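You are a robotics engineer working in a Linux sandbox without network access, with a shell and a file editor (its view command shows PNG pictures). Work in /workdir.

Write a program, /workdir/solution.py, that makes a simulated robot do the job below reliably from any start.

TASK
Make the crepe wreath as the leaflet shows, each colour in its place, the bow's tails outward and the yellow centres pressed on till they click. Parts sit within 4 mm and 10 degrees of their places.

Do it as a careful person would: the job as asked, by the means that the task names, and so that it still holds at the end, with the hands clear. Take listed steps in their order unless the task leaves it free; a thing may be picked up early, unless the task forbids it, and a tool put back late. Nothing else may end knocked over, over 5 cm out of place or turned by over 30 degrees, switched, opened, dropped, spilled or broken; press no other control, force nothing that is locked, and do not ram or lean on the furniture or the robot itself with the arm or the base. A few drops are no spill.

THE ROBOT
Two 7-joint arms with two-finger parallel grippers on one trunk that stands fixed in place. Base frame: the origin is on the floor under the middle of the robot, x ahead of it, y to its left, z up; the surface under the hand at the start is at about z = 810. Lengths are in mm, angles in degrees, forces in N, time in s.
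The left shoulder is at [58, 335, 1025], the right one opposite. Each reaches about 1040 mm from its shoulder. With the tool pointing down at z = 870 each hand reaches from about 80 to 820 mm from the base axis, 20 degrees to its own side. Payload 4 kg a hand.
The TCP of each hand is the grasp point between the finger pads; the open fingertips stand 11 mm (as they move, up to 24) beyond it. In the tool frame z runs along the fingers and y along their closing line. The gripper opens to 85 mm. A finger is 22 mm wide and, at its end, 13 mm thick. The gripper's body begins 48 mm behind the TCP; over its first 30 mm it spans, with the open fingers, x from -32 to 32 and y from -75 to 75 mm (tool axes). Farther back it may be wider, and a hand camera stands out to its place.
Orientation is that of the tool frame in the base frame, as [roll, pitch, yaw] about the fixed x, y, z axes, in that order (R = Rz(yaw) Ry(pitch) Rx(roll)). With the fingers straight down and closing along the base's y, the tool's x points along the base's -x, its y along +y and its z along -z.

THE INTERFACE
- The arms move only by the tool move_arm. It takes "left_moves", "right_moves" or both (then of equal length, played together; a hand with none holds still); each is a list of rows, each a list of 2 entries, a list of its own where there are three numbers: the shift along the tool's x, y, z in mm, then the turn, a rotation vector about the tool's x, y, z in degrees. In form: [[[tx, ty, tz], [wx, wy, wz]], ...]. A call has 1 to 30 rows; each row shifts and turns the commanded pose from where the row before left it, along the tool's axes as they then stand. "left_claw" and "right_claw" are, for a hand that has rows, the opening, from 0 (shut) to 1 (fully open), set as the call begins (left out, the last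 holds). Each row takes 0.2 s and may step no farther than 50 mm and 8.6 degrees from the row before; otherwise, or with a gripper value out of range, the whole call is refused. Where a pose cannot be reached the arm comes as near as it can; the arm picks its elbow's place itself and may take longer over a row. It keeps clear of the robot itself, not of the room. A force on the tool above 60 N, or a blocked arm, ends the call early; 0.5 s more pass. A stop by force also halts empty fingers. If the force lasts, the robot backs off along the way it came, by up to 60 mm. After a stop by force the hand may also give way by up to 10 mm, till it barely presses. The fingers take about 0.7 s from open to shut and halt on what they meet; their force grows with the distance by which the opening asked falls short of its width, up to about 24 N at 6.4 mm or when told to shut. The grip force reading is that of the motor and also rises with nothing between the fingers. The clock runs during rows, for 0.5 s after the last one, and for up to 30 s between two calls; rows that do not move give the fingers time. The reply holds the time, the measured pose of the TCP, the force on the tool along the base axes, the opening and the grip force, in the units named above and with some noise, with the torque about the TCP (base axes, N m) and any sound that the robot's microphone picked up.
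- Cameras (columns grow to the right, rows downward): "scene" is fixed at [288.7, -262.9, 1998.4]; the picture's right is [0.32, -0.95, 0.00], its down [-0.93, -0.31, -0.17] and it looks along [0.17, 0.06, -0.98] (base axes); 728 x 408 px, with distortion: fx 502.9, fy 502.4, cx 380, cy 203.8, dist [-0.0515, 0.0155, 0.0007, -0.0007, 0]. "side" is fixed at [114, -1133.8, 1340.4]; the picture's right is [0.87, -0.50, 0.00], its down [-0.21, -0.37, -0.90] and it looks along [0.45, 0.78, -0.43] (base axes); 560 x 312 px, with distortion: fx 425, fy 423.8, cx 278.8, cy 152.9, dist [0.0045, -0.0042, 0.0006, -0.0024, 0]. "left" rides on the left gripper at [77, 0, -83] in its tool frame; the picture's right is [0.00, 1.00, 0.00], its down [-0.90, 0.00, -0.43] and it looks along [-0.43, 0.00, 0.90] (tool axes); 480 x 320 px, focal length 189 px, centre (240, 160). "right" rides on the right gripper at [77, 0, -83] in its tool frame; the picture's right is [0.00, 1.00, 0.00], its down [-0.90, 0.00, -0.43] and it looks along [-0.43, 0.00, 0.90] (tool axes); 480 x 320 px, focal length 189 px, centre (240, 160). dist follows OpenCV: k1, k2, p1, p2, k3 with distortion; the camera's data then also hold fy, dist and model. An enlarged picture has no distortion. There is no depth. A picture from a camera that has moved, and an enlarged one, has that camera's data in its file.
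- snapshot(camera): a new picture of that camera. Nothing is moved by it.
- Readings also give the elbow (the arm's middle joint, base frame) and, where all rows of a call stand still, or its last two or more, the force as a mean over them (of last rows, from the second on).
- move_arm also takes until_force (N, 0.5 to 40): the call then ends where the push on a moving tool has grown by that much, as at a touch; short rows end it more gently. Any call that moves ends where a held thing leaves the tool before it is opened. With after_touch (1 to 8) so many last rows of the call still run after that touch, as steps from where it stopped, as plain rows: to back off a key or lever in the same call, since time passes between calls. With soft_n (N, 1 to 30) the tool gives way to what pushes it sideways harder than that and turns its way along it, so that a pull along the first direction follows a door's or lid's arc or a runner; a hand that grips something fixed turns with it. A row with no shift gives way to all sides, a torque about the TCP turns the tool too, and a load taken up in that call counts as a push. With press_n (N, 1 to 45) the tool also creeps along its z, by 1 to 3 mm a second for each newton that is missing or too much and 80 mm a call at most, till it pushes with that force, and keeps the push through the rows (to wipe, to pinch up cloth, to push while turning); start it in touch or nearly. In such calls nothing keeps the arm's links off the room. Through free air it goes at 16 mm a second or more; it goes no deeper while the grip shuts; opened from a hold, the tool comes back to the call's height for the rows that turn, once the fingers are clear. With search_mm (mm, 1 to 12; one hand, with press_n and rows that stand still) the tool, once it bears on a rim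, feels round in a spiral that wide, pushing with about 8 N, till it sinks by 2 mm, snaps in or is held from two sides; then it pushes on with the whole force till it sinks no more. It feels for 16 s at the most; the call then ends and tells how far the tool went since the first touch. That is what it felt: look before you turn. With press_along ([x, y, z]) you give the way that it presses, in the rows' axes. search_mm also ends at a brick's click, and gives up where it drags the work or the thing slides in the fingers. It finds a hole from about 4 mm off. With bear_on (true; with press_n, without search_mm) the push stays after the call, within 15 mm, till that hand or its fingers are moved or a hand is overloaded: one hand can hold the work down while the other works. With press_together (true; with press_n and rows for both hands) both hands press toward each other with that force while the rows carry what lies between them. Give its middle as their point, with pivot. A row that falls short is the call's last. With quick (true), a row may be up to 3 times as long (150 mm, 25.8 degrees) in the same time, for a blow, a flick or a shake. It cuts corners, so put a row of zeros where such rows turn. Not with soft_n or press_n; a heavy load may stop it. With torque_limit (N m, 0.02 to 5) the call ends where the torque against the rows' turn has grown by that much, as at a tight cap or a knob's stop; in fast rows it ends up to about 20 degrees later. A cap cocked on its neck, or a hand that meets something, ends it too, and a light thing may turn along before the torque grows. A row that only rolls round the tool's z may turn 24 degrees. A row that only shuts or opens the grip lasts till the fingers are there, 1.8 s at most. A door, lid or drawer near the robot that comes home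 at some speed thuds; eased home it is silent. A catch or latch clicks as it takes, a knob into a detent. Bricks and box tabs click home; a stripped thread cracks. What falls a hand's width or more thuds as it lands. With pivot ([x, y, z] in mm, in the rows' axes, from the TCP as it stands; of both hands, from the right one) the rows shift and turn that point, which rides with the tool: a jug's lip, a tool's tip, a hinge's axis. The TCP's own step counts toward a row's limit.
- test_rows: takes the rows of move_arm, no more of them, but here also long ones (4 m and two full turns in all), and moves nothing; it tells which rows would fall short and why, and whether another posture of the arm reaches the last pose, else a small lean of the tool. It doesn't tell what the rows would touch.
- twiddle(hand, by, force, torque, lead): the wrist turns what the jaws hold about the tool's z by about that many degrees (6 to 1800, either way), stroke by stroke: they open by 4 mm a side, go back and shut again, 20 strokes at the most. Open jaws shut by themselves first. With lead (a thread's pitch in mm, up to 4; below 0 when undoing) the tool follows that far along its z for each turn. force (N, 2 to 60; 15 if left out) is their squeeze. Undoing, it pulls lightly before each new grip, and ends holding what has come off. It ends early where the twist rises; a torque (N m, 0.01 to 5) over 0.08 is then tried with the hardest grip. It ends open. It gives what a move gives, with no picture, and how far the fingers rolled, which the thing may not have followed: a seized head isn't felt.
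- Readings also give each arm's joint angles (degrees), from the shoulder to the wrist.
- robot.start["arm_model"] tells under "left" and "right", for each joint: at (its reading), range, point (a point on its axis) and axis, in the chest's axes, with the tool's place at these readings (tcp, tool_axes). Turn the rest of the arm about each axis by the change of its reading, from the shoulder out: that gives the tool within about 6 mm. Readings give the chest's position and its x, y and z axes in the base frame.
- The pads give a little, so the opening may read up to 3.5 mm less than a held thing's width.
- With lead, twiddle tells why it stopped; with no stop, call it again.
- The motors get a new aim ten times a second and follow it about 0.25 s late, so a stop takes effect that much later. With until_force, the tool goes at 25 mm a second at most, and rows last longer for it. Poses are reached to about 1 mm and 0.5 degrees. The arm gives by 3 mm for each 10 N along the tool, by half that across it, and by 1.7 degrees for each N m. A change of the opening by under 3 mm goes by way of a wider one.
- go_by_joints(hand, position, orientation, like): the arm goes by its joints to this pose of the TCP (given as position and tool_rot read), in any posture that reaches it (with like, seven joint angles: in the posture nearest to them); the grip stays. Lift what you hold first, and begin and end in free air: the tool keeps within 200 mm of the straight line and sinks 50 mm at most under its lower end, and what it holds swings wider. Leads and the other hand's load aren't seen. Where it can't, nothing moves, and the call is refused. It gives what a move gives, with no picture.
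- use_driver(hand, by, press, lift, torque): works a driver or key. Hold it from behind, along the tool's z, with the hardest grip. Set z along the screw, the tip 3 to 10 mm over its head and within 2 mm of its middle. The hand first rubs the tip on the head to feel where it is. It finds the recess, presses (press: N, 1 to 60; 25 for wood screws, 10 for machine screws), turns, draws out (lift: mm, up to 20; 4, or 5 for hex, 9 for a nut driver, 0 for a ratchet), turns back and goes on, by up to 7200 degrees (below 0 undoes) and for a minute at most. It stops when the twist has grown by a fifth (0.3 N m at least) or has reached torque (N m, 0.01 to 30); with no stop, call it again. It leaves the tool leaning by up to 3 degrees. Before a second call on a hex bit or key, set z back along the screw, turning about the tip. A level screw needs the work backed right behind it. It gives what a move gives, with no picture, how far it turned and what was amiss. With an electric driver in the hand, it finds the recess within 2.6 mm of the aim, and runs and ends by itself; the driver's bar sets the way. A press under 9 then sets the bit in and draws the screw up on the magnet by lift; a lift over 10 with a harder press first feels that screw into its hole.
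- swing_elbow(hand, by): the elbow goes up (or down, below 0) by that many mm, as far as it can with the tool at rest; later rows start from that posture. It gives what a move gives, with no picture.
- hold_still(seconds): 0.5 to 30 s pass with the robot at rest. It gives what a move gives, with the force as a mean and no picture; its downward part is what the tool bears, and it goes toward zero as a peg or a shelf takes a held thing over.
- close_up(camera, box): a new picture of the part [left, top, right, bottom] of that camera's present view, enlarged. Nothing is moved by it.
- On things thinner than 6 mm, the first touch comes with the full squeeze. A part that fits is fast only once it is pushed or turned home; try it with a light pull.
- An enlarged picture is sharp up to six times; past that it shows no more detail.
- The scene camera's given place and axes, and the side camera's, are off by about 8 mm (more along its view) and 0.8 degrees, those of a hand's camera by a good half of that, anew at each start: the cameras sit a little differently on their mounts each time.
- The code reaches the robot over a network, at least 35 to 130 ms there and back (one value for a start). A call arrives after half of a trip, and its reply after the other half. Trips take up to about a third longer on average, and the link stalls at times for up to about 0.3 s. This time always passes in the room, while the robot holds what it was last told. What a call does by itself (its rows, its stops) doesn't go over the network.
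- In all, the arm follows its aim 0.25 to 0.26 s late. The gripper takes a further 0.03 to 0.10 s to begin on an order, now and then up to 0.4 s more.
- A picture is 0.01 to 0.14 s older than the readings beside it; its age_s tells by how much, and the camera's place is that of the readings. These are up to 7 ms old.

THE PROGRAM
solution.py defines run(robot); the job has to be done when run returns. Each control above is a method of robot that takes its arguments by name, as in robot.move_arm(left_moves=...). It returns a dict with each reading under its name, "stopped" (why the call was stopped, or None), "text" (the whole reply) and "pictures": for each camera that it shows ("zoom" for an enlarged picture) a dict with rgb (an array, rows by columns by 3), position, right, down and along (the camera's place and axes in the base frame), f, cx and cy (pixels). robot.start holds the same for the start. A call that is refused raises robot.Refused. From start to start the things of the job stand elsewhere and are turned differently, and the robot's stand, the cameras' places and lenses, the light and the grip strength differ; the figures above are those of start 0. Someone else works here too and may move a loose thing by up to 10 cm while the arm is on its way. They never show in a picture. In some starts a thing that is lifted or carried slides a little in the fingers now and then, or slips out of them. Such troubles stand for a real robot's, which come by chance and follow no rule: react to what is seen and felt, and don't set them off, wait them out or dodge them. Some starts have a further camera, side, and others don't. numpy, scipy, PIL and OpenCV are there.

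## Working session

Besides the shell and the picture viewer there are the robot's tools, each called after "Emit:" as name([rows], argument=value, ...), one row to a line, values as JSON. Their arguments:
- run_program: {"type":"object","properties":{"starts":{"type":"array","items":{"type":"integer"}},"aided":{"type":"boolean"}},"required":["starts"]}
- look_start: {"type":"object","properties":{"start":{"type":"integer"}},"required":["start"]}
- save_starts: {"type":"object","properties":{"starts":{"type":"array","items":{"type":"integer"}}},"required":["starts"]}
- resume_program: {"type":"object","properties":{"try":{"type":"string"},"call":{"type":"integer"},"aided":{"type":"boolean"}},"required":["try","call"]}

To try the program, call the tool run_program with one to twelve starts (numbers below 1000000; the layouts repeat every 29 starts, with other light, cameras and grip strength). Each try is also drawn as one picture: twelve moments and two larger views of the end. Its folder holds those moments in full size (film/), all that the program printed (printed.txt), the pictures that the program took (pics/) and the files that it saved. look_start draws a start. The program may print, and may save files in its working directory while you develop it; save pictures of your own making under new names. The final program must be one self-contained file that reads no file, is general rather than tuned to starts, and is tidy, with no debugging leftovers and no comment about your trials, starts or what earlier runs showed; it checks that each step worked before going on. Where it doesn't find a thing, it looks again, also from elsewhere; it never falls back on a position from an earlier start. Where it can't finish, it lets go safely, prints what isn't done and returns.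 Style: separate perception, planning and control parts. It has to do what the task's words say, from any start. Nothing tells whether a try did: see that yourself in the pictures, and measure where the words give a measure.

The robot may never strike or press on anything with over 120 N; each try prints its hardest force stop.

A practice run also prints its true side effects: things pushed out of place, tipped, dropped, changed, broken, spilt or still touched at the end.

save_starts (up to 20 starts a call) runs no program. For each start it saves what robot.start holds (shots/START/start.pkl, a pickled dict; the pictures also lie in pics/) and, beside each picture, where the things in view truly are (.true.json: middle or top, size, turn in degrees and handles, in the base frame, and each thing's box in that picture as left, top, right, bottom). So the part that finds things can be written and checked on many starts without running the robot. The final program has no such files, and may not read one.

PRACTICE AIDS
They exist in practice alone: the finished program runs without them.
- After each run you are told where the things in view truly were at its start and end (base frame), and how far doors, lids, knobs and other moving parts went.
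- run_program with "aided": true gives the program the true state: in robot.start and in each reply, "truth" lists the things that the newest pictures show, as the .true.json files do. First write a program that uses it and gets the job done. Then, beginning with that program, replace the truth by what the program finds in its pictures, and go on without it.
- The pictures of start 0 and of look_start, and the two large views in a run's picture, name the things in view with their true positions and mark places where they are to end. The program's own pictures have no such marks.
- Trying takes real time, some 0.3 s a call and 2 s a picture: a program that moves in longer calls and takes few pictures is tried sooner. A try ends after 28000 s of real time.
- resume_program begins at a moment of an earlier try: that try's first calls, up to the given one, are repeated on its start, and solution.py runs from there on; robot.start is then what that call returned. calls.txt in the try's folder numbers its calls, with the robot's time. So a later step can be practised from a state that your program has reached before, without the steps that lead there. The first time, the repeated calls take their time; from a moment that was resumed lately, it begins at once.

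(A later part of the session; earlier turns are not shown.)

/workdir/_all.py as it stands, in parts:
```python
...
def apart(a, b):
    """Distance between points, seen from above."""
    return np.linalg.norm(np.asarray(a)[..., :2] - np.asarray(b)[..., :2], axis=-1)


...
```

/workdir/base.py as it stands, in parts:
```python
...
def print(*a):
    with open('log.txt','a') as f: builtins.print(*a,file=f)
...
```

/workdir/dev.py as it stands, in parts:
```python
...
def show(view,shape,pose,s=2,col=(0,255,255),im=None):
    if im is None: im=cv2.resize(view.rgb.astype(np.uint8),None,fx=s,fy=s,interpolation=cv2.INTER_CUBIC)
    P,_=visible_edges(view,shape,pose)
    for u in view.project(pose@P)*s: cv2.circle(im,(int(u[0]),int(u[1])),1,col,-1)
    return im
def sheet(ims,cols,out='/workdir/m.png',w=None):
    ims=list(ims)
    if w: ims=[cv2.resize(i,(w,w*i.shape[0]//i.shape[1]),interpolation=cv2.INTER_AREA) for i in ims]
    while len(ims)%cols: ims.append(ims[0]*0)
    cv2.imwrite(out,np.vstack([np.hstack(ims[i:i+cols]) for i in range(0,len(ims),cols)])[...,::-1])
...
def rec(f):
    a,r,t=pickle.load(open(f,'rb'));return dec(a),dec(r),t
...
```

Emit:
run_program(starts=[0,7,13,18,22,23], aided=true)

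```text
start 0: the program ran to its end; ended at 1832 s after 792 calls; force stops 0; side effects: none; picture: runs/021_start0/film.png
truly, at the start (base frame, mm): wreath ring middle [544.0, -205.0, 832.0], turned -92.0 degrees; leaf pair middle [280.0, -340.0, 814.0], turned 81.0 degrees; pink crepe bloom middle [511.0, 8.0, 816.0], turned -102.0 degrees; leaf pair middle [450.0, -421.0, 814.0], turned -138.0 degrees; white crepe bloom middle [511.0, 144.0, 816.0], turned -83.0 degrees; leaf pair middle [719.0, -736.0, 814.0], turned -5.0 degrees; orange crepe bloom middle [666.0, 148.0, 816.0], turned -82.0 degrees; leaf pair middle [657.0, -570.0, 814.0], turned -53.0 degrees; pink crepe bloom middle [582.0, 239.0, 816.0], turned 3.0 degrees; leaf pair middle [811.0, -496.0, 814.0], turned 117.0 degrees; white crepe bloom middle [634.0, 45.0, 816.0], turned -4.0 degrees; leaf pair middle [537.0, -556.0, 814.0], turned -111.0 degrees; orange crepe bloom middle [357.0, -77.0, 816.0], turned 90.0 degrees; crepe bow middle [580.0, -425.0, 820.0], turned -173.0 degrees; small flower centre middle [311.0, 188.0, 817.0], turned -7.0 degrees; small flower centre middle [374.0, 88.0, 817.0], turned -105.0 degrees
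truly, at the end (base frame, mm): wreath ring middle [545.0, -205.0, 832.0], turned -92.0 degrees; leaf pair middle [570.0, -109.0, 828.0], turned 75.0 degrees; pink crepe bloom middle [480.0, -282.0, 839.0], turned -137.0 degrees; leaf pair middle [634.0, -251.0, 828.0], turned 152.0 degrees; white crepe bloom middle [564.0, -304.0, 839.0], turned -136.0 degrees; leaf pair middle [484.0, -125.0, 828.0], turned 127.0 degrees; orange crepe bloom middle [485.0, -125.0, 839.0], turned -94.0 degrees; leaf pair middle [480.0, -281.0, 828.0], turned 50.0 degrees; pink crepe bloom middle [636.0, -165.0, 839.0], turned -47.0 degrees; leaf pair middle [636.0, -165.0, 828.0], turned -156.0 degrees; white crepe bloom middle [570.0, -108.0, 839.0], turned -3.0 degrees; leaf pair middle [564.0, -304.0, 828.0], turned -78.0 degrees; orange crepe bloom middle [634.0, -252.0, 839.0], turned 42.0 degrees; crepe bow middle [425.0, -202.0, 834.0], turned 178.0 degrees; small flower centre middle [480.0, -281.0, 853.0], turned -67.0 degrees; small flower centre middle [564.0, -304.0, 853.0], turned -95.0 degrees
dev: mounted 19 real 2666 cpu 699 A; 108:the bow slipped; A; 745:the yellow centre slipped; 824:the yellow centre could not be gripped as it lies; 922:the yellow centre could not be gripped as it lies; A; 1157:the yellow centre slipped; A; 1296:the yellow centre slipped; A; 1442:the yellow centre slipped; 1508:the yellow centre left no room for the fingers; A; 1693:the yellow centre slipped

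start 7: the program ran to its end; ended at 2418 s after 969 calls; force stops 0; side effects: none; picture: runs/021_start7/film.png
truly, at the start (base frame, mm): wreath ring middle [571.0, -280.0, 832.0], turned -176.0 degrees; leaf pair middle [360.0, -405.0, 814.0], turned 171.0 degrees; pink crepe bloom middle [414.0, -80.0, 816.0], turned -107.0 degrees; leaf pair middle [237.0, -633.0, 814.0], turned -2.0 degrees; white crepe bloom middle [499.0, 271.0, 816.0], turned -73.0 degrees; leaf pair middle [519.0, -497.0, 814.0], turned -74.0 degrees; orange crepe bloom middle [619.0, 257.0, 816.0], turned 168.0 degrees; leaf pair middle [353.0, -550.0, 814.0], turned 23.0 degrees; pink crepe bloom middle [497.0, 160.0, 816.0], turned -106.0 degrees; leaf pair middle [627.0, -510.0, 814.0], turned 175.0 degrees; white crepe bloom middle [540.0, -49.0, 816.0], turned -36.0 degrees; leaf pair middle [406.0, -698.0, 814.0], turned 25.0 degrees; orange crepe bloom middle [354.0, -249.0, 816.0], turned 174.0 degrees; crepe bow middle [765.0, -544.0, 820.0], turned -161.0 degrees; small flower centre middle [534.0, 59.0, 817.0], turned 155.0 degrees; small flower centre middle [677.0, 56.0, 817.0], turned 63.0 degrees
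truly, at the end (base frame, mm): wreath ring middle [574.0, -283.0, 832.0], turned -174.0 degrees; leaf pair middle [489.0, -229.0, 828.0], turned 144.0 degrees; pink crepe bloom middle [626.0, -368.0, 839.0], turned -130.0 degrees; leaf pair middle [673.0, -295.0, 828.0], turned -12.0 degrees; white crepe bloom middle [672.0, -296.0, 839.0], turned -129.0 degrees; leaf pair middle [626.0, -368.0, 828.0], turned -59.0 degrees; orange crepe bloom middle [645.0, -213.0, 839.0], turned 96.0 degrees; leaf pair middle [645.0, -213.0, 828.0], turned 46.0 degrees; pink crepe bloom middle [489.0, -229.0, 839.0], turned -133.0 degrees; leaf pair middle [479.0, -315.0, 828.0], turned -157.0 degrees; white crepe bloom middle [478.0, -315.0, 839.0], turned -83.0 degrees; leaf pair middle [539.0, -377.0, 828.0], turned 67.0 degrees; orange crepe bloom middle [539.0, -377.0, 839.0], turned 136.0 degrees; crepe bow middle [561.0, -164.0, 834.0], turned 96.0 degrees; small flower centre middle [645.0, -213.0, 853.0], turned 52.0 degrees; small flower centre middle [673.0, -295.0, 853.0], turned 29.0 degrees
dev: mounted 19 real 3787 cpu 1039 A; 105:the bow slipped; A; 653:the yellow centre slipped; A; 1059:the yellow centre slipped; 1128:the yellow centre left no room for the fingers; A; 1249:the yellow centre slipped; 1470:the yellow centre could not be gripped as it lies; A; 1674:the yellow centre slipped; 1775:the fingers missed the yellow centre; 1793:the fingers missed the yellow centre; 1805:the fingers met something above the yellow centre; A; 1934:the yellow centre slipped; 2090:the fingers missed the yellow centre; A; 2119:the yellow centre slipped; 2183:the yellow centre left no room for the fingers

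start 13: the program ran to its end; ended at 3992 s after 1440 calls; force stops 0; side effects: none; picture: runs/021_start13/film.png
truly, at the start (base frame, mm): wreath ring middle [598.0, -246.0, 832.0], turned -88.0 degrees; leaf pair middle [539.0, -569.0, 814.0], turned 94.0 degrees; pink crepe bloom middle [553.0, -51.0, 816.0], turned 103.0 degrees; leaf pair middle [670.0, -536.0, 814.0], turned -141.0 degrees; white crepe bloom middle [638.0, 266.0, 816.0], turned 51.0 degrees; leaf pair middle [713.0, -685.0, 814.0], turned -62.0 degrees; orange crepe bloom middle [364.0, -43.0, 816.0], turned 135.0 degrees; leaf pair middle [400.0, -536.0, 814.0], turned 169.0 degrees; pink crepe bloom middle [658.0, 97.0, 816.0], turned 80.0 degrees; leaf pair middle [304.0, -646.0, 814.0], turned 85.0 degrees; white crepe bloom middle [661.0, -17.0, 816.0], turned -20.0 degrees; leaf pair middle [538.0, -693.0, 814.0], turned -133.0 degrees; orange crepe bloom middle [423.0, -145.0, 816.0], turned 89.0 degrees; crepe bow middle [802.0, -526.0, 820.0], turned 99.0 degrees; small flower centre middle [460.0, -67.0, 817.0], turned -89.0 degrees; small flower centre middle [497.0, 35.0, 817.0], turned -64.0 degrees
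truly, at the end (base frame, mm): wreath ring middle [598.0, -245.0, 832.0], turned -87.0 degrees; leaf pair middle [625.0, -341.0, 828.0], turned 108.0 degrees; pink crepe bloom middle [540.0, -326.0, 839.0], turned 90.0 degrees; leaf pair middle [686.0, -197.0, 828.0], turned -150.0 degrees; white crepe bloom middle [615.0, -146.0, 839.0], turned 6.0 degrees; leaf pair middle [532.0, -170.0, 828.0], turned -52.0 degrees; orange crepe bloom middle [531.0, -170.0, 839.0], turned 89.0 degrees; leaf pair middle [540.0, -326.0, 828.0], turned -125.0 degrees; pink crepe bloom middle [685.0, -197.0, 839.0], turned 48.0 degrees; leaf pair middle [691.0, -283.0, 828.0], turned 154.0 degrees; white crepe bloom middle [626.0, -341.0, 839.0], turned -40.0 degrees; leaf pair middle [615.0, -146.0, 828.0], turned -97.0 degrees; orange crepe bloom middle [691.0, -283.0, 839.0], turned 95.0 degrees; crepe bow middle [478.0, -252.0, 834.0], turned -177.0 degrees; small flower centre middle [625.0, -341.0, 853.0], turned -117.0 degrees; small flower centre middle [686.0, -197.0, 853.0], turned -108.0 degrees
Gave up: no yellow centre is in sight. Not done: yellow centre on peg 6
dev: mounted 18 real 6135 cpu 2216 94:the fingers missed the bow; 99:the bow has been moved; A; 146:the bow slipped; A; 812:the yellow centre slipped; 887:the yellow centre left no room for the fingers; 954:the yellow centre left no room for the fingers; 1178:sight_load; A; 1222:the yellow centre slipped; A; 1443:the yellow centre slipped; A; 1580:the yellow centre slipped; 1604:locate; 1673:the yellow centre left no room for the fingers; 1743:the yellow centre left no room for the fingers; A; 1988:the yellow centre slipped; 2049:the yellow centre left no room for the fingers; 2108:the yellow centre left no room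 for the fingers; 2133:locate; 2149:locate; 2171:locate; 2319:locate; 2515:locate; 2562:no yellow centre is in sight; 2671:locate; 2720:no yellow centre is in sight; 2830:locate; 2877:no yellow centre is in sight; 2988:locate; 3036:no yellow centre is in sight; 3145:locate; 3195:no yellow centre is in sight; 3304:l

start 18: the program ran to its end; ended at 2384 s after 935 calls; force stops 0; side effects: none; picture: runs/021_start18/film.png
truly, at the start (base frame, mm): wreath ring middle [566.0, -176.0, 832.0], turned -171.0 degrees; leaf pair middle [443.0, -462.0, 814.0], turned -99.0 degrees; pink crepe bloom middle [528.0, 43.0, 816.0], turned 83.0 degrees; leaf pair middle [846.0, -582.0, 814.0], turned 76.0 degrees; white crepe bloom middle [623.0, 235.0, 816.0], turned -13.0 degrees; leaf pair middle [552.0, -399.0, 814.0], turned -95.0 degrees; orange crepe bloom middle [507.0, 256.0, 816.0], turned 156.0 degrees; leaf pair middle [459.0, -651.0, 814.0], turned 11.0 degrees; pink crepe bloom middle [510.0, 371.0, 816.0], turned 25.0 degrees; leaf pair middle [616.0, -664.0, 814.0], turned -116.0 degrees; white crepe bloom middle [349.0, 104.0, 816.0], turned 1.0 degrees; leaf pair middle [315.0, -397.0, 814.0], turned 39.0 degrees; orange crepe bloom middle [299.0, -96.0, 816.0], turned -128.0 degrees; crepe bow middle [661.0, -408.0, 820.0], turned -170.0 degrees; small flower centre middle [423.0, 54.0, 817.0], turned 105.0 degrees; small flower centre middle [458.0, 111.0, 817.0], turned -53.0 degrees
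truly, at the end (base frame, mm): wreath ring middle [567.0, -176.0, 832.0], turned -171.0 degrees; leaf pair middle [624.0, -259.0, 828.0], turned -58.0 degrees; pink crepe bloom middle [624.0, -258.0, 839.0], turned 47.0 degrees; leaf pair middle [635.0, -102.0, 828.0], turned 44.0 degrees; white crepe bloom middle [667.0, -183.0, 839.0], turned -37.0 degrees; leaf pair middle [481.0, -127.0, 828.0], turned -30.0 degrees; orange crepe bloom middle [635.0, -103.0, 839.0], turned 144.0 degrees; leaf pair middle [475.0, -213.0, 828.0], turned 22.0 degrees; pink crepe bloom middle [481.0, -126.0, 839.0], turned -36.0 degrees; leaf pair middle [538.0, -272.0, 828.0], turned -105.0 degrees; white crepe bloom middle [474.0, -213.0, 839.0], turned -37.0 degrees; leaf pair middle [667.0, -183.0, 828.0], turned 177.0 degrees; orange crepe bloom middle [538.0, -272.0, 839.0], turned -172.0 degrees; crepe bow middle [549.0, -58.0, 834.0], turned 99.0 degrees; small flower centre middle [538.0, -272.0, 853.0], turned 58.0 degrees; small flower centre middle [481.0, -126.0, 853.0], turned -22.0 degrees
dev: mounted 19 real 3798 cpu 1051 A; 104:the bow slipped; A; 658:the yellow centre slipped; 751:the yellow centre could not be gripped as it lies; 825:the yellow centre left no room for the fingers; A; 1093:the yellow centre slipped; A; 1374:the yellow centre slipped; 1454:the yellow centre left no room for the fingers; A; 1594:the yellow centre slipped; A; 1730:the yellow centre slipped; A; 1872:the yellow centre slipped; 1936:the yellow centre left no room for the fingers; 2004:the yellow centre left no room for the fingers

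start 22: the program ran to its end; ended at 2620 s after 1014 calls; force stops 0; side effects: none; picture: runs/021_start22/film.png
truly, at the start (base frame, mm): wreath ring middle [550.0, -244.0, 832.0], turned -89.0 degrees; leaf pair middle [391.0, -557.0, 814.0], turned 19.0 degrees; pink crepe bloom middle [333.0, -236.0, 816.0], turned 120.0 degrees; leaf pair middle [508.0, -451.0, 814.0], turned -84.0 degrees; white crepe bloom middle [336.0, -76.0, 816.0], turned -167.0 degrees; leaf pair middle [563.0, -444.0, 814.0], turned -86.0 degrees; orange crepe bloom middle [720.0, 187.0, 816.0], turned 161.0 degrees; leaf pair middle [471.0, -679.0, 814.0], turned -141.0 degrees; pink crepe bloom middle [391.0, 187.0, 816.0], turned -108.0 degrees; leaf pair middle [783.0, -768.0, 814.0], turned -21.0 degrees; white crepe bloom middle [543.0, 79.0, 816.0], turned 27.0 degrees; leaf pair middle [315.0, -392.0, 814.0], turned -123.0 degrees; orange crepe bloom middle [500.0, -35.0, 816.0], turned -93.0 degrees; crepe bow middle [669.0, -510.0, 820.0], turned -115.0 degrees; small flower centre middle [594.0, -46.0, 817.0], turned -155.0 degrees; small flower centre middle [665.0, -45.0, 817.0], turned -49.0 degrees
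truly, at the end (base frame, mm): wreath ring middle [551.0, -246.0, 832.0], turned -88.0 degrees; leaf pair middle [491.0, -326.0, 828.0], turned 53.0 degrees; pink crepe bloom middle [640.0, -199.0, 839.0], turned 87.0 degrees; leaf pair middle [576.0, -342.0, 828.0], turned -77.0 degrees; white crepe bloom middle [576.0, -342.0, 839.0], turned 137.0 degrees; leaf pair middle [642.0, -286.0, 828.0], turned -20.0 degrees; orange crepe bloom middle [487.0, -169.0, 839.0], turned 133.0 degrees; leaf pair middle [640.0, -200.0, 828.0], turned -154.0 degrees; pink crepe bloom middle [491.0, -326.0, 839.0], turned -178.0 degrees; leaf pair middle [487.0, -169.0, 828.0], turned -54.0 degrees; white crepe bloom middle [570.0, -147.0, 839.0], turned 2.0 degrees; leaf pair middle [571.0, -148.0, 828.0], turned -104.0 degrees; orange crepe bloom middle [643.0, -287.0, 839.0], turned -128.0 degrees; crepe bow middle [431.0, -249.0, 834.0], turned -178.0 degrees; small flower centre middle [491.0, -326.0, 853.0], turned -175.0 degrees; small flower centre middle [642.0, -286.0, 853.0], turned 3.0 degrees
dev: mounted 19 real 4485 cpu 1251 A; 106:the bow slipped; A; 676:the yellow centre slipped; 743:the yellow centre left no room for the fingers; 812:the yellow centre left no room for the fingers; A; 1052:the yellow centre slipped; 1131:the yellow centre left no room for the fingers; 1241:the yellow centre left no room for the fingers; A; 1492:the yellow centre slipped; A; 1639:the yellow centre slipped; 1714:the yellow centre left no room for the fingers; A; 2031:the yellow centre slipped; 2106:the yellow centre left no room for the fingers; 2172:the yellow centre left no room for the fingers; 2245:the yellow centre could not be gripped as it lies; 2510:the yellow centre does not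 sit right

start 23: the program ran to its end; ended at 2482 s after 953 calls; force stops 0; side effects: none; picture: runs/021_start23/film.png
truly, at the start (base frame, mm): wreath ring middle [608.0, -200.0, 832.0], turned -90.0 degrees; leaf pair middle [607.0, -748.0, 814.0], turned 167.0 degrees; pink crepe bloom middle [603.0, 61.0, 816.0], turned -99.0 degrees; leaf pair middle [406.0, -163.0, 814.0], turned 94.0 degrees; white crepe bloom middle [494.0, 130.0, 816.0], turned 174.0 degrees; leaf pair middle [640.0, -461.0, 814.0], turned 117.0 degrees; orange crepe bloom middle [821.0, 125.0, 816.0], turned 106.0 degrees; leaf pair middle [334.0, -231.0, 814.0], turned 81.0 degrees; pink crepe bloom middle [769.0, 308.0, 816.0], turned -60.0 degrees; leaf pair middle [414.0, -616.0, 814.0], turned 109.0 degrees; white crepe bloom middle [711.0, -10.0, 816.0], turned 71.0 degrees; leaf pair middle [635.0, -647.0, 814.0], turned -150.0 degrees; orange crepe bloom middle [499.0, 29.0, 816.0], turned -67.0 degrees; crepe bow middle [870.0, -627.0, 820.0], turned 68.0 degrees; small flower centre middle [727.0, 99.0, 817.0], turned -124.0 degrees; small flower centre middle [463.0, 208.0, 817.0], turned -153.0 degrees
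truly, at the end (base frame, mm): wreath ring middle [610.0, -199.0, 832.0], turned -90.0 degrees; leaf pair middle [701.0, -156.0, 828.0], turned -154.0 degrees; pink crepe bloom middle [547.0, -276.0, 839.0], turned -134.0 degrees; leaf pair middle [633.0, -101.0, 828.0], turned 77.0 degrees; white crepe bloom middle [632.0, -297.0, 839.0], turned 137.0 degrees; leaf pair middle [632.0, -296.0, 828.0], turned 106.0 degrees; orange crepe bloom middle [548.0, -121.0, 839.0], turned 83.0 degrees; leaf pair middle [548.0, -120.0, 828.0], turned 129.0 degrees; pink crepe bloom middle [701.0, -156.0, 839.0], turned -90.0 degrees; leaf pair middle [700.0, -242.0, 828.0], turned 154.0 degrees; white crepe bloom middle [632.0, -101.0, 839.0], turned 45.0 degrees; leaf pair middle [548.0, -277.0, 828.0], turned -126.0 degrees; orange crepe bloom middle [700.0, -242.0, 839.0], turned -91.0 degrees; crepe bow middle [490.0, -199.0, 834.0], turned -180.0 degrees; small flower centre middle [632.0, -101.0, 853.0], turned -93.0 degrees; small flower centre middle [700.0, -242.0, 853.0], turned 151.0 degrees
Gave up: the yellow centre slipped. Not done: yellow centre on peg 6
dev: mounted 18 real 3935 cpu 1076 A; 111:the bow slipped; 604:sight_load; A; 693:the yellow centre slipped; A; 1040:the yellow centre slipped; A; 1507:the yellow centre slipped; A; 1628:the yellow centre slipped; 1655:locate; 1719:the yellow centre left no room for the fingers; A; 1871:the yellow centre slipped; 2013:the fingers met something above the yellow centre; 2024:the fingers met something above the yellow centre; 2036:the fingers met something above the yellow centre; 2164:the fingers met something above the yellow centre; 2179:the fingers met something above the yellow centre; 2194:the fingers met something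 above the yellow centre; 2313:the fingers met something above the yellow centre; 2328:the fingers met something above the yellow centre; 2341:the fingers met something above the yellow centre; A; 2475:the yellow centre slipped
```

```bash
cd /workdir; awk '$1>=1870 && $1<=2200' runs/021_start23/log.txt | grep -v "  #\|key_like\|recover\|find_key" | cut -c1-170 | head -70; awk '$1>=1674 && $1<=1900' runs/021_start7/log.txt | grep -v "  #\|key_like\|recover\|find_key" | cut -c1-170 | head -60
```

```text
1871 SETBACK advance the yellow centre slipped
1873 > advance (yellow centre 5) 
1873 > find_wreath (right) 
1882    v239 spot_wreath (0.66 [ 610.5 -199.   810. ] y180.0)
1882    v240 fit_wreath ([ 609.7 -198.5  810. ] y-179.8 0.90)
1882 > hunt (yellow centre ([601.6 -48.2 894. ] [587.6 -64.4 903.3] [657.7  16.8 856.6] [713.8  81.8 819.3])) 
1895    v241 find_strays [[584.9 -61.8 825. ]]
1895 > locate (yellow centre [584.9 -61.8 825. ]) 
1906    v242 fit_fallen ([586.2 -63.9 810.6] r[-0.5  1.1 34.7] 0.85)
1906 < locate True
1906 > take_fallen (yel[586 -63]:1.10) 
1906    rescue c1.5 left yel[586 -63]:1.10 g255 [585.3 -61.3 837.4 -70.3   8. ] left lean 0 [586.2 -63.9 810. ] y34.7
1951 < take_fallen left
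1951 > set_down (left left) 
1962 > advance (yellow centre 5) 
1962 > pick ((yel[ 555 -182]:1.10 yel[570   0]:1.00) 5) 
1962    plan c0.2 right yel[570   0]:1.00 g315 [570.1  -0.3 835.6 389.8   0. ] None
1972 > examine (right yel[570   0]:1.00) 
1972    v243 find_parts (yel[569   0]:0.74)
1972    v244 fit_lying ([570.2  -0.4 810. ] y0.0 0.93)
1972    v245 looks_tumbled False
1972 < examine yel[570   0]:1.00
1972    plan c0.2 right yel[570   0]:1.00 g30 [570.2  -0.4 835.6  30.    0. ] None
1977 > take (right yel[570   0]:1.00  [570.2  -0.4 835.6  30.    0. ]) 
1982    v246 fit_lying ([569.8  -0.  810. ] y-0.0 0.79)
1982 < pick (right None)
1982 > mount (right 5) 
1982 > sight_peg (right 5) {'other_side': False}
1986 > sight_load (right ) 
1986    v247 fit_held ([-0.2 -0.  25.2] r[-173.8  -46.6    0.2] 0.96)
1986 < sight_load True
1986    v248 fit_peg ([ 610.2 -198.9  810. ] y-179.9 0.91 0.96)
1986 < sight_peg True
1986 > insert (right 5) {'search': None}
1988 > sight_load (right ) 
1988    v249 fit_held ([-0.2 -0.  25.2] r[-173.8  -46.6    0.2] 1.00)
1988 < sight_load True
1992 > press_home (right [ 632.2 -101.4  846.2] 11.30 None) 
1998 < press_home True
1998 < insert True
2003 > confirm (right yellow centre 5) 
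2003 > inspect (right yellow centre 5) 
2003    v250 fit_lying ([ 632.4 -100.9  846.2] y77.3 1.00)
2003    v251 fit_peg ([ 610.4 -198.3  810. ] y180.0 0.90 0.96)
2003 < inspect True
2003 > advance (yellow centre 6) 
2003 > pick ((yel[ 555 -182]:1.10) 6) 
2003    plan c2.1 right yel[ 555 -182]:1.10 g45 [ 555.8 -183.   835.6   78.8    0. ] None
2006 > examine (right yel[ 555 -182]:1.10) 
2006    v252 find_parts (yel[ 554 -184]:0.69)
2006    v253 fit_lying ([ 555.7 -183.1  810. ] y0.0 0.71)
2006 < examine yel[ 555 -183]:1.00
2006    plan c2.0 right yel[ 555 -183]:1.00 g75 [ 555.7 -183.1  835.6   75.     0. ] None
2010 > take (right yel[ 555 -183]:1.00  [ 555.7 -183.1  835.6   75.     0. ]) 
2013 SETBACK take the fingers met something above the yellow centre
2016 > advance (yellow centre 6) 
2016 > pick ((yel[ 555 -183]:1.00) 6) 
2016    plan c2.0 right yel[ 555 -183]:1.00 g75 [ 555.7 -183.1  835.6   75.     0. ] None
2018 > examine (right yel[ 555 -183]:1.00) 
2018    v254 find_parts (yel[ 554 -182]:0.70)
2018    v255 fit_lying ([ 555.4 -183.3  810. ] y0.0 0.86)
2018 < examine yel[ 555 -183]:1.00
2018    plan c2.1 right yel[ 555 -183]:1.00 g75 [ 555.4 -183.3  835.6   75.     0. ] None
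2021 > take (right yel[ 555 -183]:1.00  [ 555.4 -183.3  835.6   75.     0. ]) 
2024 SETBACK take the fingers met something above the yellow centre
2028 > advance (yellow centre 6) 
2028 > pick ((yel[ 555 -183]:1.00) 6) 
2028    plan c2.1 right yel[ 555 -183]:1.00 g75 [ 555.4 -183.3  835.6   75.     0. ] None
2029 > examine (right yel[ 555 -183]:1.00) 
2029    v256 find_parts (yel[ 556 -183]:0.69)
1674 SETBACK advance the yellow centre slipped
1676 > advance (yellow centre 4) 
1676 > find_wreath (right) 
1682    v227 spot_wreath (0.43 [ 576.3 -282.2  810. ] y99.0)
1682    v228 fit_wreath ([ 574.  -282.5  810. ] y95.2 0.86)
1682 > hunt (yellow centre ([ 533.2 -205.9  887.8] [ 536.3 -212.6  896.5] [ 520.6 -179.   853.2] [ 508.1 -152.2  818.6])) 
1693    v229 find_strays [[ 551.4 -228.3  825. ]]
1693 > locate (yellow centre [ 551.4 -228.3  825. ]) 
1704    v230 fit_fallen ([ 555.2 -234.5  809.9] r[-7.  -2.4  3. ] 0.77)
1704 < locate True
1704 > pick ((yel[ 555 -234]:1.10 yel[ 588 -787]:0.90 yel[676  57]:0.81) 4) 
1704    plan c0.4 right yel[ 588 -787]:0.90 g315 [ 588.9 -787.5  836.9  315.     8. ] None
1728 > examine (right yel[ 588 -787]:0.90) 
1728    v231 find_parts (yel[ 589 -787]:0.79)
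1728    v232 fit_lying ([ 590.7 -788.8  810. ] y0.0 0.86)
1728    v233 looks_tumbled False
1728 < examine yel[ 590 -788]:1.00
1728    plan c0.4 right yel[ 590 -788]:1.00 g315 [ 591.  -789.   836.9  315.     8. ] None
1735 > take (right yel[ 590 -788]:1.00  [ 591.  -789.   836.9  315.     8. ]) 
1741    v234 fit_lying ([ 589.8 -789.1  810. ] y-0.0 0.95)
1741 < pick (right None)
1741 > mount (right 4) 
1741 > sight_peg (right 4) {'other_side': False}
1746 > sight_load (right ) 
1746    v235 fit_held ([-3.8  0.  25.3] r[-163.2   67.6  -11.3] 1.00)
1746 < sight_load True
1746    v236 fit_peg ([ 574.7 -282.3  810. ] y95.1 0.71 0.99)
1746 < sight_peg True
1746 > insert (right 4) {'search': None}
1748 > sight_load (right ) 
1748    v237 fit_held ([-3.8  0.  25.3] r[-163.2   67.6  -11.3] 1.00)
1748 < sight_load True
1751 > press_home (right [ 625.9 -368.2  846.2] 11.30 None) 
1756 < press_home True
1756 < insert True
1761 > confirm (right yellow centre 4) 
1761 > inspect (right yellow centre 4) 
1761    v238 fit_lying ([ 626.1 -368.3  846.2] y-59.2 1.00)
1761    v239 fit_peg ([ 574.9 -282.6  810. ] y95.3 0.83 0.98)
1761 < inspect True
1761 > advance (yellow centre 5) 
1761 > pick ((yel[ 555 -234]:1.10 yel[676  57]:0.81) 5) 
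1761    plan c0.7 right yel[ 555 -234]:1.10 g15 [ 555.2 -234.5  835.6   18.1    0. ] None
1765 > examine (right yel[ 555 -234]:1.10) 
1765    v240 find_parts ()
1765    v241 fit_lying ([ 555.2 -234.1  810. ] y3.1 0.79)
1765 < examine yel[ 555 -234]:1.00
1765    plan c0.7 right yel[ 555 -234]:1.00 g15 [ 555.2 -234.1  835.6   18.1    0. ] None
1768 > take (right yel[ 555 -234]:1.00  [ 555.2 -234.1  835.6   18.1    0. ]) 
1775 SETBACK take the fingers missed the yellow centre
1780 > advance (yellow centre 5) 
1780 > pick ((yel[ 555 -234]:1.00 yel[676  57]:0.81) 5) 
1780    plan c0.7 right yel[ 555 -234]:1.00 g15 [ 555.2 -234.1  835.6   18.1    0. ] None
1782 > examine (right yel[ 555 -234]:1.00) 
1782    v242 find_parts ()
1782    v243 fit_lying ([ 555.7 -233.1  810. ] y3.1 0.79)
1782 < examine yel[ 555 -233]:1.00
1782    plan c0.9 right yel[ 555 -233]:1.00 g15 [ 555.7 -233.1  835.6   18.1    0. ] None
1785 > take (right yel[ 555 -233]:1.00  [ 555.7 -233.1  835.6   18.1    0. ]) 
1793 SETBACK take the fingers missed the yellow centre
```

```bash
cd /workdir; awk '$1>=1988 && $1<=2330' runs/021_start13/log.txt | grep -v "key_like\|recover\|find_key\|move l 2 " | cut -c1-170 | head -90
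```

```text
1988       #827 move r 3 {'right_claw': 0.37} [ 720.  -215.2  892.7  -44.8   55.1] F [0.3, 0.0, 0.2] w 32.1 j [ 56  59  48  81  22  36 -94] 
1988 SETBACK advance the yellow centre slipped
1990       #829 move r 2  [ 720.  -215.2  892.7  -44.8   55.1] F [0.9, 0.0, -0.1] w 32.1 j [ 56  59  48  81  22  36 -94] 
1990 > advance (yellow centre 5) 
1990 > find_wreath (right) 
1998       #830 move r 22  [ 538.8 -438.2  969.8   44.7   44.1] F [0.2, -0.8, 0.3] w 32.1 j [-81  49 -73 104   9  37  62] 
1998    v265 spot_wreath (0.43 [ 598.8 -247.2  810. ] y180.0)
1998    v266 fit_wreath ([ 598.5 -245.5  810. ] y-176.9 0.83)
1998 > hunt (yellow centre ([ 705.5 -235.2  884.4] [ 720.  -215.2  892.7] [ 647.3 -315.   851.3] [ 589.2 -394.8  818.3])) 
2008       #833 move r 7  [ 666.  -372.7 1046.1   30.2   20.1] F [-0.5, 0.2, 0.0] w 32.1 j [-34  37 -46  67  18  66  23] 
2008    v267 find_strays [[ 725.8 -226.6  825. ]]
2008 > locate (yellow centre [ 725.8 -226.6  825. ]) 
2012       #835 move r 8  [ 616.7 -173.4  994.1   15.    20.1] F [-0.4, 0.0, 0.4] w 32.1 j [ -6  30 -35  85  25  50 -19] 
2014       #837 move r 9  [ 581.9 -316.3  944.5   59.7   44.1] F [-1.1, -0.4, -0.8] w 32.1 j [-63  57 -76 100  23  38  52] 
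2017       #839 move r 7  [ 720.5 -347.9  995.4   44.9   19.9] F [0.0, 0.5, -0.2] w 32.1 j [-29  51 -53  55  27  71  34] 
2017    v268 fit_fallen ([ 730.  -227.2  815.7] r[-24.5  15.1 -73.7] 0.83)
2017 < locate True
2017 > take_fallen (yel[ 730 -227]:1.10) 
2017    rescue c2508.7 left yel[ 730 -227]:1.10 g0 [ 736.8 -240.5  843.4  -75.9  -56. ] left lean 27 [ 730.  -227.2  815.7] r[-24.5  15.1 -73.7]
2017 > drag_out (yel[ 730 -227]:1.10) 
2017    drag (18.04 right [ 732.7 -231.9  855.     0.    16. ]) [-6.2 23.2  0. ]
2042       #841 move r 8 {'right_claw': 0.01} [ 729.5 -230.   919.3    0.    16.1] F [0.5, 0.1, 0.6] w 0.0 j [ -4  48 -31  64  32  58 -27] 
2046       #842 move r 16 {'until_force': 3.5} [ 733.4 -232.2  855.5    0.    16.1] F [-1.0, -0.1, 3.4] w 0.0 j [ -4  53 -30  68  35  51 -30] 
2049       #843 move r 12 {'press_n': 4} [ 728.  -209.2  852.7    0.    16.1] F [0.6, -0.5, 1.5] w 0.0 j [ -2  52 -29  68  35  50 -33] 
2049 SETBACK take_fallen the yellow centre left no room for the fingers
2051       #845 move r 2  [ 727.9 -209.2  852.7    0.    16.1] F [-0.1, 0.2, 1.8] w 0.0 j [ -2  52 -29  68  35  50 -33] 
2053       #846 move r 4  [ 727.1 -209.3  899.4    0.    16. ] F [-0.4, -0.6, 0.0] w 0.0 j [ -2  49 -30  65  32  56 -30] 
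2053 > advance (yellow centre 5) 
2053 > find_wreath (right) 
2055       #847 move r 9  [ 558.1 -114.5 1026.1  -30.    20. ] F [0.0, 0.2, 0.1] w 0.0 j [ 19  28 -22  79  31  70 -78] 
2055    v269 spot_wreath (0.50 [ 600.  -247.9  810. ] y180.0)
2055    v270 fit_wreath ([ 597.8 -245.2  810. ] y-176.8 0.85)
2055 > hunt (yellow centre ([ 730.  -227.2  815.7] [ 730.  -227.2  815.7] [ 730.  -227.2  815.7] [ 730.  -227.2  815.7])) 
2066       #850 move r 14  [ 551.7 -339.8  985.6   60.    43.9] F [0.1, 0.1, 0.2] w 0.0 j [-70  61 -90 100  33  49  42] 
2066    v271 find_strays [[ 719.4 -230.1  825. ]]
2066 > locate (yellow centre [ 719.4 -230.1  825. ]) 
2068       #852 move r 7  [ 713.4 -350.8  995.7   45.    19.9] F [0.7, -0.1, -0.3] w 0.0 j [-33  55 -66  57  39  74  28] 
2071       #854 move r 8  [ 610.  -175.9  996.    14.9   20.1] F [-0.1, -0.1, 0.0] w 0.0 j [-17  35 -54  86  40  56 -31] 
2074       #856 move r 9  [ 574.1 -322.1  943.6   59.9   44.2] F [0.0, 0.1, -0.6] w 0.0 j [-65  67 -87 101  42  45  37] 
2074    v272 fit_fallen ([ 730.1 -225.6  815.8] r[  0.7  30.9 -78.3] 0.74)
2074 < locate True
2074 > take_fallen (yel[ 730 -225]:1.10) 
2074    rescue c2470.8 left yel[ 730 -225]:1.10 g0 [ 736.2 -242.5  843.3  -76.5  -56. ] left lean 29 [ 730.1 -225.6  815.8] r[  0.7  30.9 -78.3]
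2074 > drag_out (yel[ 730 -225]:1.10) 
2074    drag (17.23 right [ 732.7 -231.1  855.1    0.    16. ]) [-6.2 23.2  0. ]
2101       #858 move r 11 {'right_claw': 0.01} [ 732.6 -229.5  917.1    0.1   15.8] F [-0.3, 0.1, 0.0] w 0.0 j [ -9  52 -44  62  43  63 -33] 
2105       #859 move r 16 {'until_force': 3.5} [ 732.3 -231.1  854.     0.1   15.9] F [-0.3, -0.7, 2.2] w 0.0 j [ -8  55 -40  67  45  55 -36] 
2108       #860 move r 12 {'press_n': 4} [ 727.2 -209.4  856.3    0.    16. ] F [-1.0, -0.8, 4.8] w 0.0 j [ -6  55 -39  68  45  55 -38] 
2108 SETBACK take_fallen the yellow centre left no room for the fingers
2110       #862 move r 2  [ 727.  -209.1  856.2    0.    16. ] F [-1.7, -0.1, 5.3] w 0.0 j [ -6  55 -39  68  45  55 -38] 
2111       #863 move r 4  [ 726.4 -208.6  897.1    0.1   15.8] F [-0.6, 0.1, -0.3] w 0.0 j [ -6  52 -41  65  42  60 -35] 
2111 > advance (yellow centre 5) 
2111 > find_wreath (right) 
2115       #864 move r 12  [ 447.2 -170.2 1001.5  -60.1   31.8] F [0.0, -0.7, -0.4] w 0.0 j [  27   23  -24   96   40   78 -124] 
2115    v273 spot_wreath (0.53 [ 600.  -248.1  810. ] y180.0)
2115    v274 fit_wreath ([ 598.1 -245.2  810. ] y-176.8 0.84)
2115 > hunt (yellow centre ([ 730.1 -225.6  815.8] [ 730.1 -225.6  815.8] [ 730.1 -225.6  815.8] [ 730.1 -225.6  815.8])) 
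2125       #867 move r 10  [ 627.8 -125.8 1046.4   -0.2   19.9] F [0.2, -0.5, -0.5] w 0.0 j [  1  33 -40  72  34  66 -43] 
2125    v275 find_strays [[ 727.9 -202.1  825. ]]
2125 > locate (yellow centre [ 727.9 -202.1  825. ]) 
2128       #869 move r 7  [ 661.3 -302.3  993.6   15.2   19.9] F [-0.2, -0.8, -0.1] w 0.0 j [-28  38 -50  79  32  56  -9] 
2131       #871 move r 9  [ 556.  -196.7  943.9  -29.8   44. ] F [1.0, -0.2, 0.5] w 0.0 j [  58   27   28  113   54   32 -109] 
2133       #873 move r 7  [ 660.5 -101.2  995.   -15.    20. ] F [0.6, 0.6, -0.2] w 0.0 j [ 19  38 -15  66  26  64 -54] 
2133    v276 fit_fallen ([ 746.7 -201.4  843.3] r[-54.7  65.    1.1] 0.08)
2133 < locate False
2140       #875 move r 9  [ 657.3 -347.3 1047.    15.1   19.9] F [-1.2, -0.9, -0.6] w 0.0 j [-24  30 -33  73  13  60   8] 
2140    v277 find_strays [[ 724.9 -205.2  825. ]]
2140 > locate (yellow centre [ 724.9 -205.2  825. ]) 
2143       #877 move r 8  [ 577.  -214.2  972.9  -30.    32. ] F [0.7, 0.3, 0.8] w 0.0 j [ 51  24  33 102  19  38 -66] 
2145       #879 move r 7  [686.  -91.1 994.8 -30.1  20.1] F [0.0, 0.4, -0.1] w 0.0 j [ 37  45  21  52   1  71 -54] 
2149       #881 move r 12  [ 720.3 -325.1  996.9   45.    19.9] F [0.1, 0.5, -0.4] w 0.0 j [-12  42 -12  57  -7  68  51] 
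2149    v278 fit_fallen ([ 755.  -198.5  800.9] r[ -0. -90.   0.] 0.07)
2149 < locate False
2159       #883 move r 14  [ 554.3 -191.6 1019.2  -45.    32.3] F [0.2, 0.0, -0.5] w 0.0 j [ 70  31  57  92   3  55 -67] 
2159    v279 find_strays []
2162       #885 move r 7  [ 692.2  -87.3 1046.8  -30.    20.1] F [0.8, 0.0, -0.6] w 0.0 j [ 41  48  38  41 -13  83 -46] 
2162    v280 find_strays [[ 726.4 -200.7  825. ]]
2162 > locate (yellow centre [ 726.4 -200.7  825. ]) 
2165       #887 move r 10  [ 687.7 -315.8  995.7   30.1   19.9] F [0.4, 0.4, -0.3] w 0.0 j [-10  34 -12  71  -4  57  33] 
2167       #889 move r 6  [ 581.  -231.7  971.6   44.8   31.9] F [-0.1, 1.1, 0.0] w 0.0 j [-24  24 -30 104 -18  32  57] 
2171       #891 move r 12  [688.8 -84.1 995.8 -29.9  20. ] F [0.5, 0.2, 0.0] w 0.0 j [ 43  48  38  51 -13  73 -46] 
2171    v281 fit_fallen ([ 742.7 -203.   800.1] r[ -21.8    7.8 -164.3] 0.45)
2171 < locate False
2171 > survey () 
2191       #893 move r 18  [ 289.4 -501.6 1139.1  -15.1    0.2] F [0.2, 0.3, 0.2] w 0.0 j [ 29 -10  55  94   8  91  10] 
2194       #894 move l 15 {'left_claw': 1.0} [ 425.9   52.1 1189.6   -0.    35.1] F [0.3, 1.0, -0.7] w 85.3 j [ 45   3 -11  87  31  71 -61] 
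2196       #896 move l 5 {'left_claw': 1.0} [ 454.6   54.5 1190.2   -0.3   55.7] F [-1.1, 0.6, -0.3] w 85.3 j [ 48   1 -14 103  58  59 -87] 
2199       #898 move l 8 {'left_claw': 1.0} [ 333.8   85.2 1189.5   -0.3   15.1] F [-0.3, 0.7, -0.2] w 85.3 j [ 42   0  -8  81  11  88 -50] 
2202       #900 move l 13 {'left_claw': 1.0} [ 446.6  476.2 1190.2   15.    32. ] F [0.5, -0.3, 0.1] w 85.3 j [ 28 -13  39  97  10  61  -4] 
2204       #902 move l 7  [ 288.9  497.8 1139.2   15.     0.1] F [0.6, 0.3, 0.3] w 85.3 j [ 26 -10  52  94   8  91  10] 
```

```bash
cd /workdir; python - <<'E'
from dev import *
ims=[]
for run,n in (('021_start13',268),('021_start13',281),('021_start7',230)):
    a,r,t=rec(f'runs/{run}/v{n}_fit_fallen.pkl')
    for v in a[0]: ims.append(show(v,a[1].shape,r[0],1))
fs=sorted(glob.glob('runs/021_start23/v*_fit_fallen.pkl'))
for f in fs:
    a,r,t=rec(f)
    if apart(r[0].p,[555,-183])<6:
        print(f,r[0].p,r[0].lean,r[1])
        if len(ims)<12:
            for v in a[0]: ims.append(show(v,a[1].shape,r[0],1))
sheet(ims,3,w=440)
E
grep -h "until_force\|_claw': 0.0}" runs/021_start23/log.txt | awk '$1>=2013 && $1<=2036' | cut -c1-200;  grep -h "until_force\|_claw': 0.0}" runs/021_start7/log.txt | awk '$1>=1768 && $1<=1810' | cut -c1-200
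```

```text
runs/021_start23/v202_fit_fallen.pkl [ 555.85 -182.99  810.37] 2.2913650544249053 0.8775510204081632
2013       #807 move r 16 {'until_force': 3.5, 'right_claw': 0.37} [ 555.6 -183.5  846.9   75.1    0.1] F [0.4, -0.3, 0.4] w 31.5 j [ 32  41  28  88 -22  55  77] stopped in row 12 (right hand): the fo
2024       #814 move r 16 {'until_force': 3.5, 'right_claw': 0.37} [ 555.7 -183.2  847.    75.2   -0.2] F [0.3, 0.9, 0.4] w 31.2 j [ 33  41  28  88 -22  55  76] stopped in row 12 (right hand): the for
2036       #821 move r 16 {'until_force': 3.5, 'right_claw': 0.37} [ 555.9 -183.6  846.7   75.     0.2] F [0.5, -0.3, 1.4] w 32.1 j [ 32  41  27  88 -22  55  76] stopped in row 13 (right hand): the fo
1772       #742 move r 16 {'until_force': 3.5, 'right_claw': 0.37} [ 556.1 -233.8  843.3   18.1   -0.3] F [0.4, 0.1, 0.1] w 31.7 j [12 38  2 90 -2 50  9] stopped in row 14 (right hand): the force on t
1774       #743 move r 4 {'right_claw': 0.0} [ 557.1 -233.7  847.5   18.1    0. ] F [-0.2, 0.0, 7.7] w 0.0 j [12 38  2 90 -2 51  9] 
1789       #752 move r 16 {'until_force': 3.5, 'right_claw': 0.37} [ 556.3 -233.   843.7   18.1    0. ] F [0.5, -1.6, -0.6] w 31.7 j [12 38  2 90 -1 50  8] stopped in row 15 (right hand): the force on
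1791       #753 move r 4 {'right_claw': 0.0} [ 557.4 -231.7  847.5   18.1    0.3] F [-0.3, 1.7, 5.9] w 0.0 j [12 38  2 90 -2 50  8] 
1805       #761 move r 16 {'until_force': 3.5, 'right_claw': 0.37} [ 556.4 -231.8  846.1   18.2    8. ] F [-0.4, -0.3, 0.1] w 32.2 j [11 34  1 99 -3 37 10] stopped in row 12 (right hand): the force on
```

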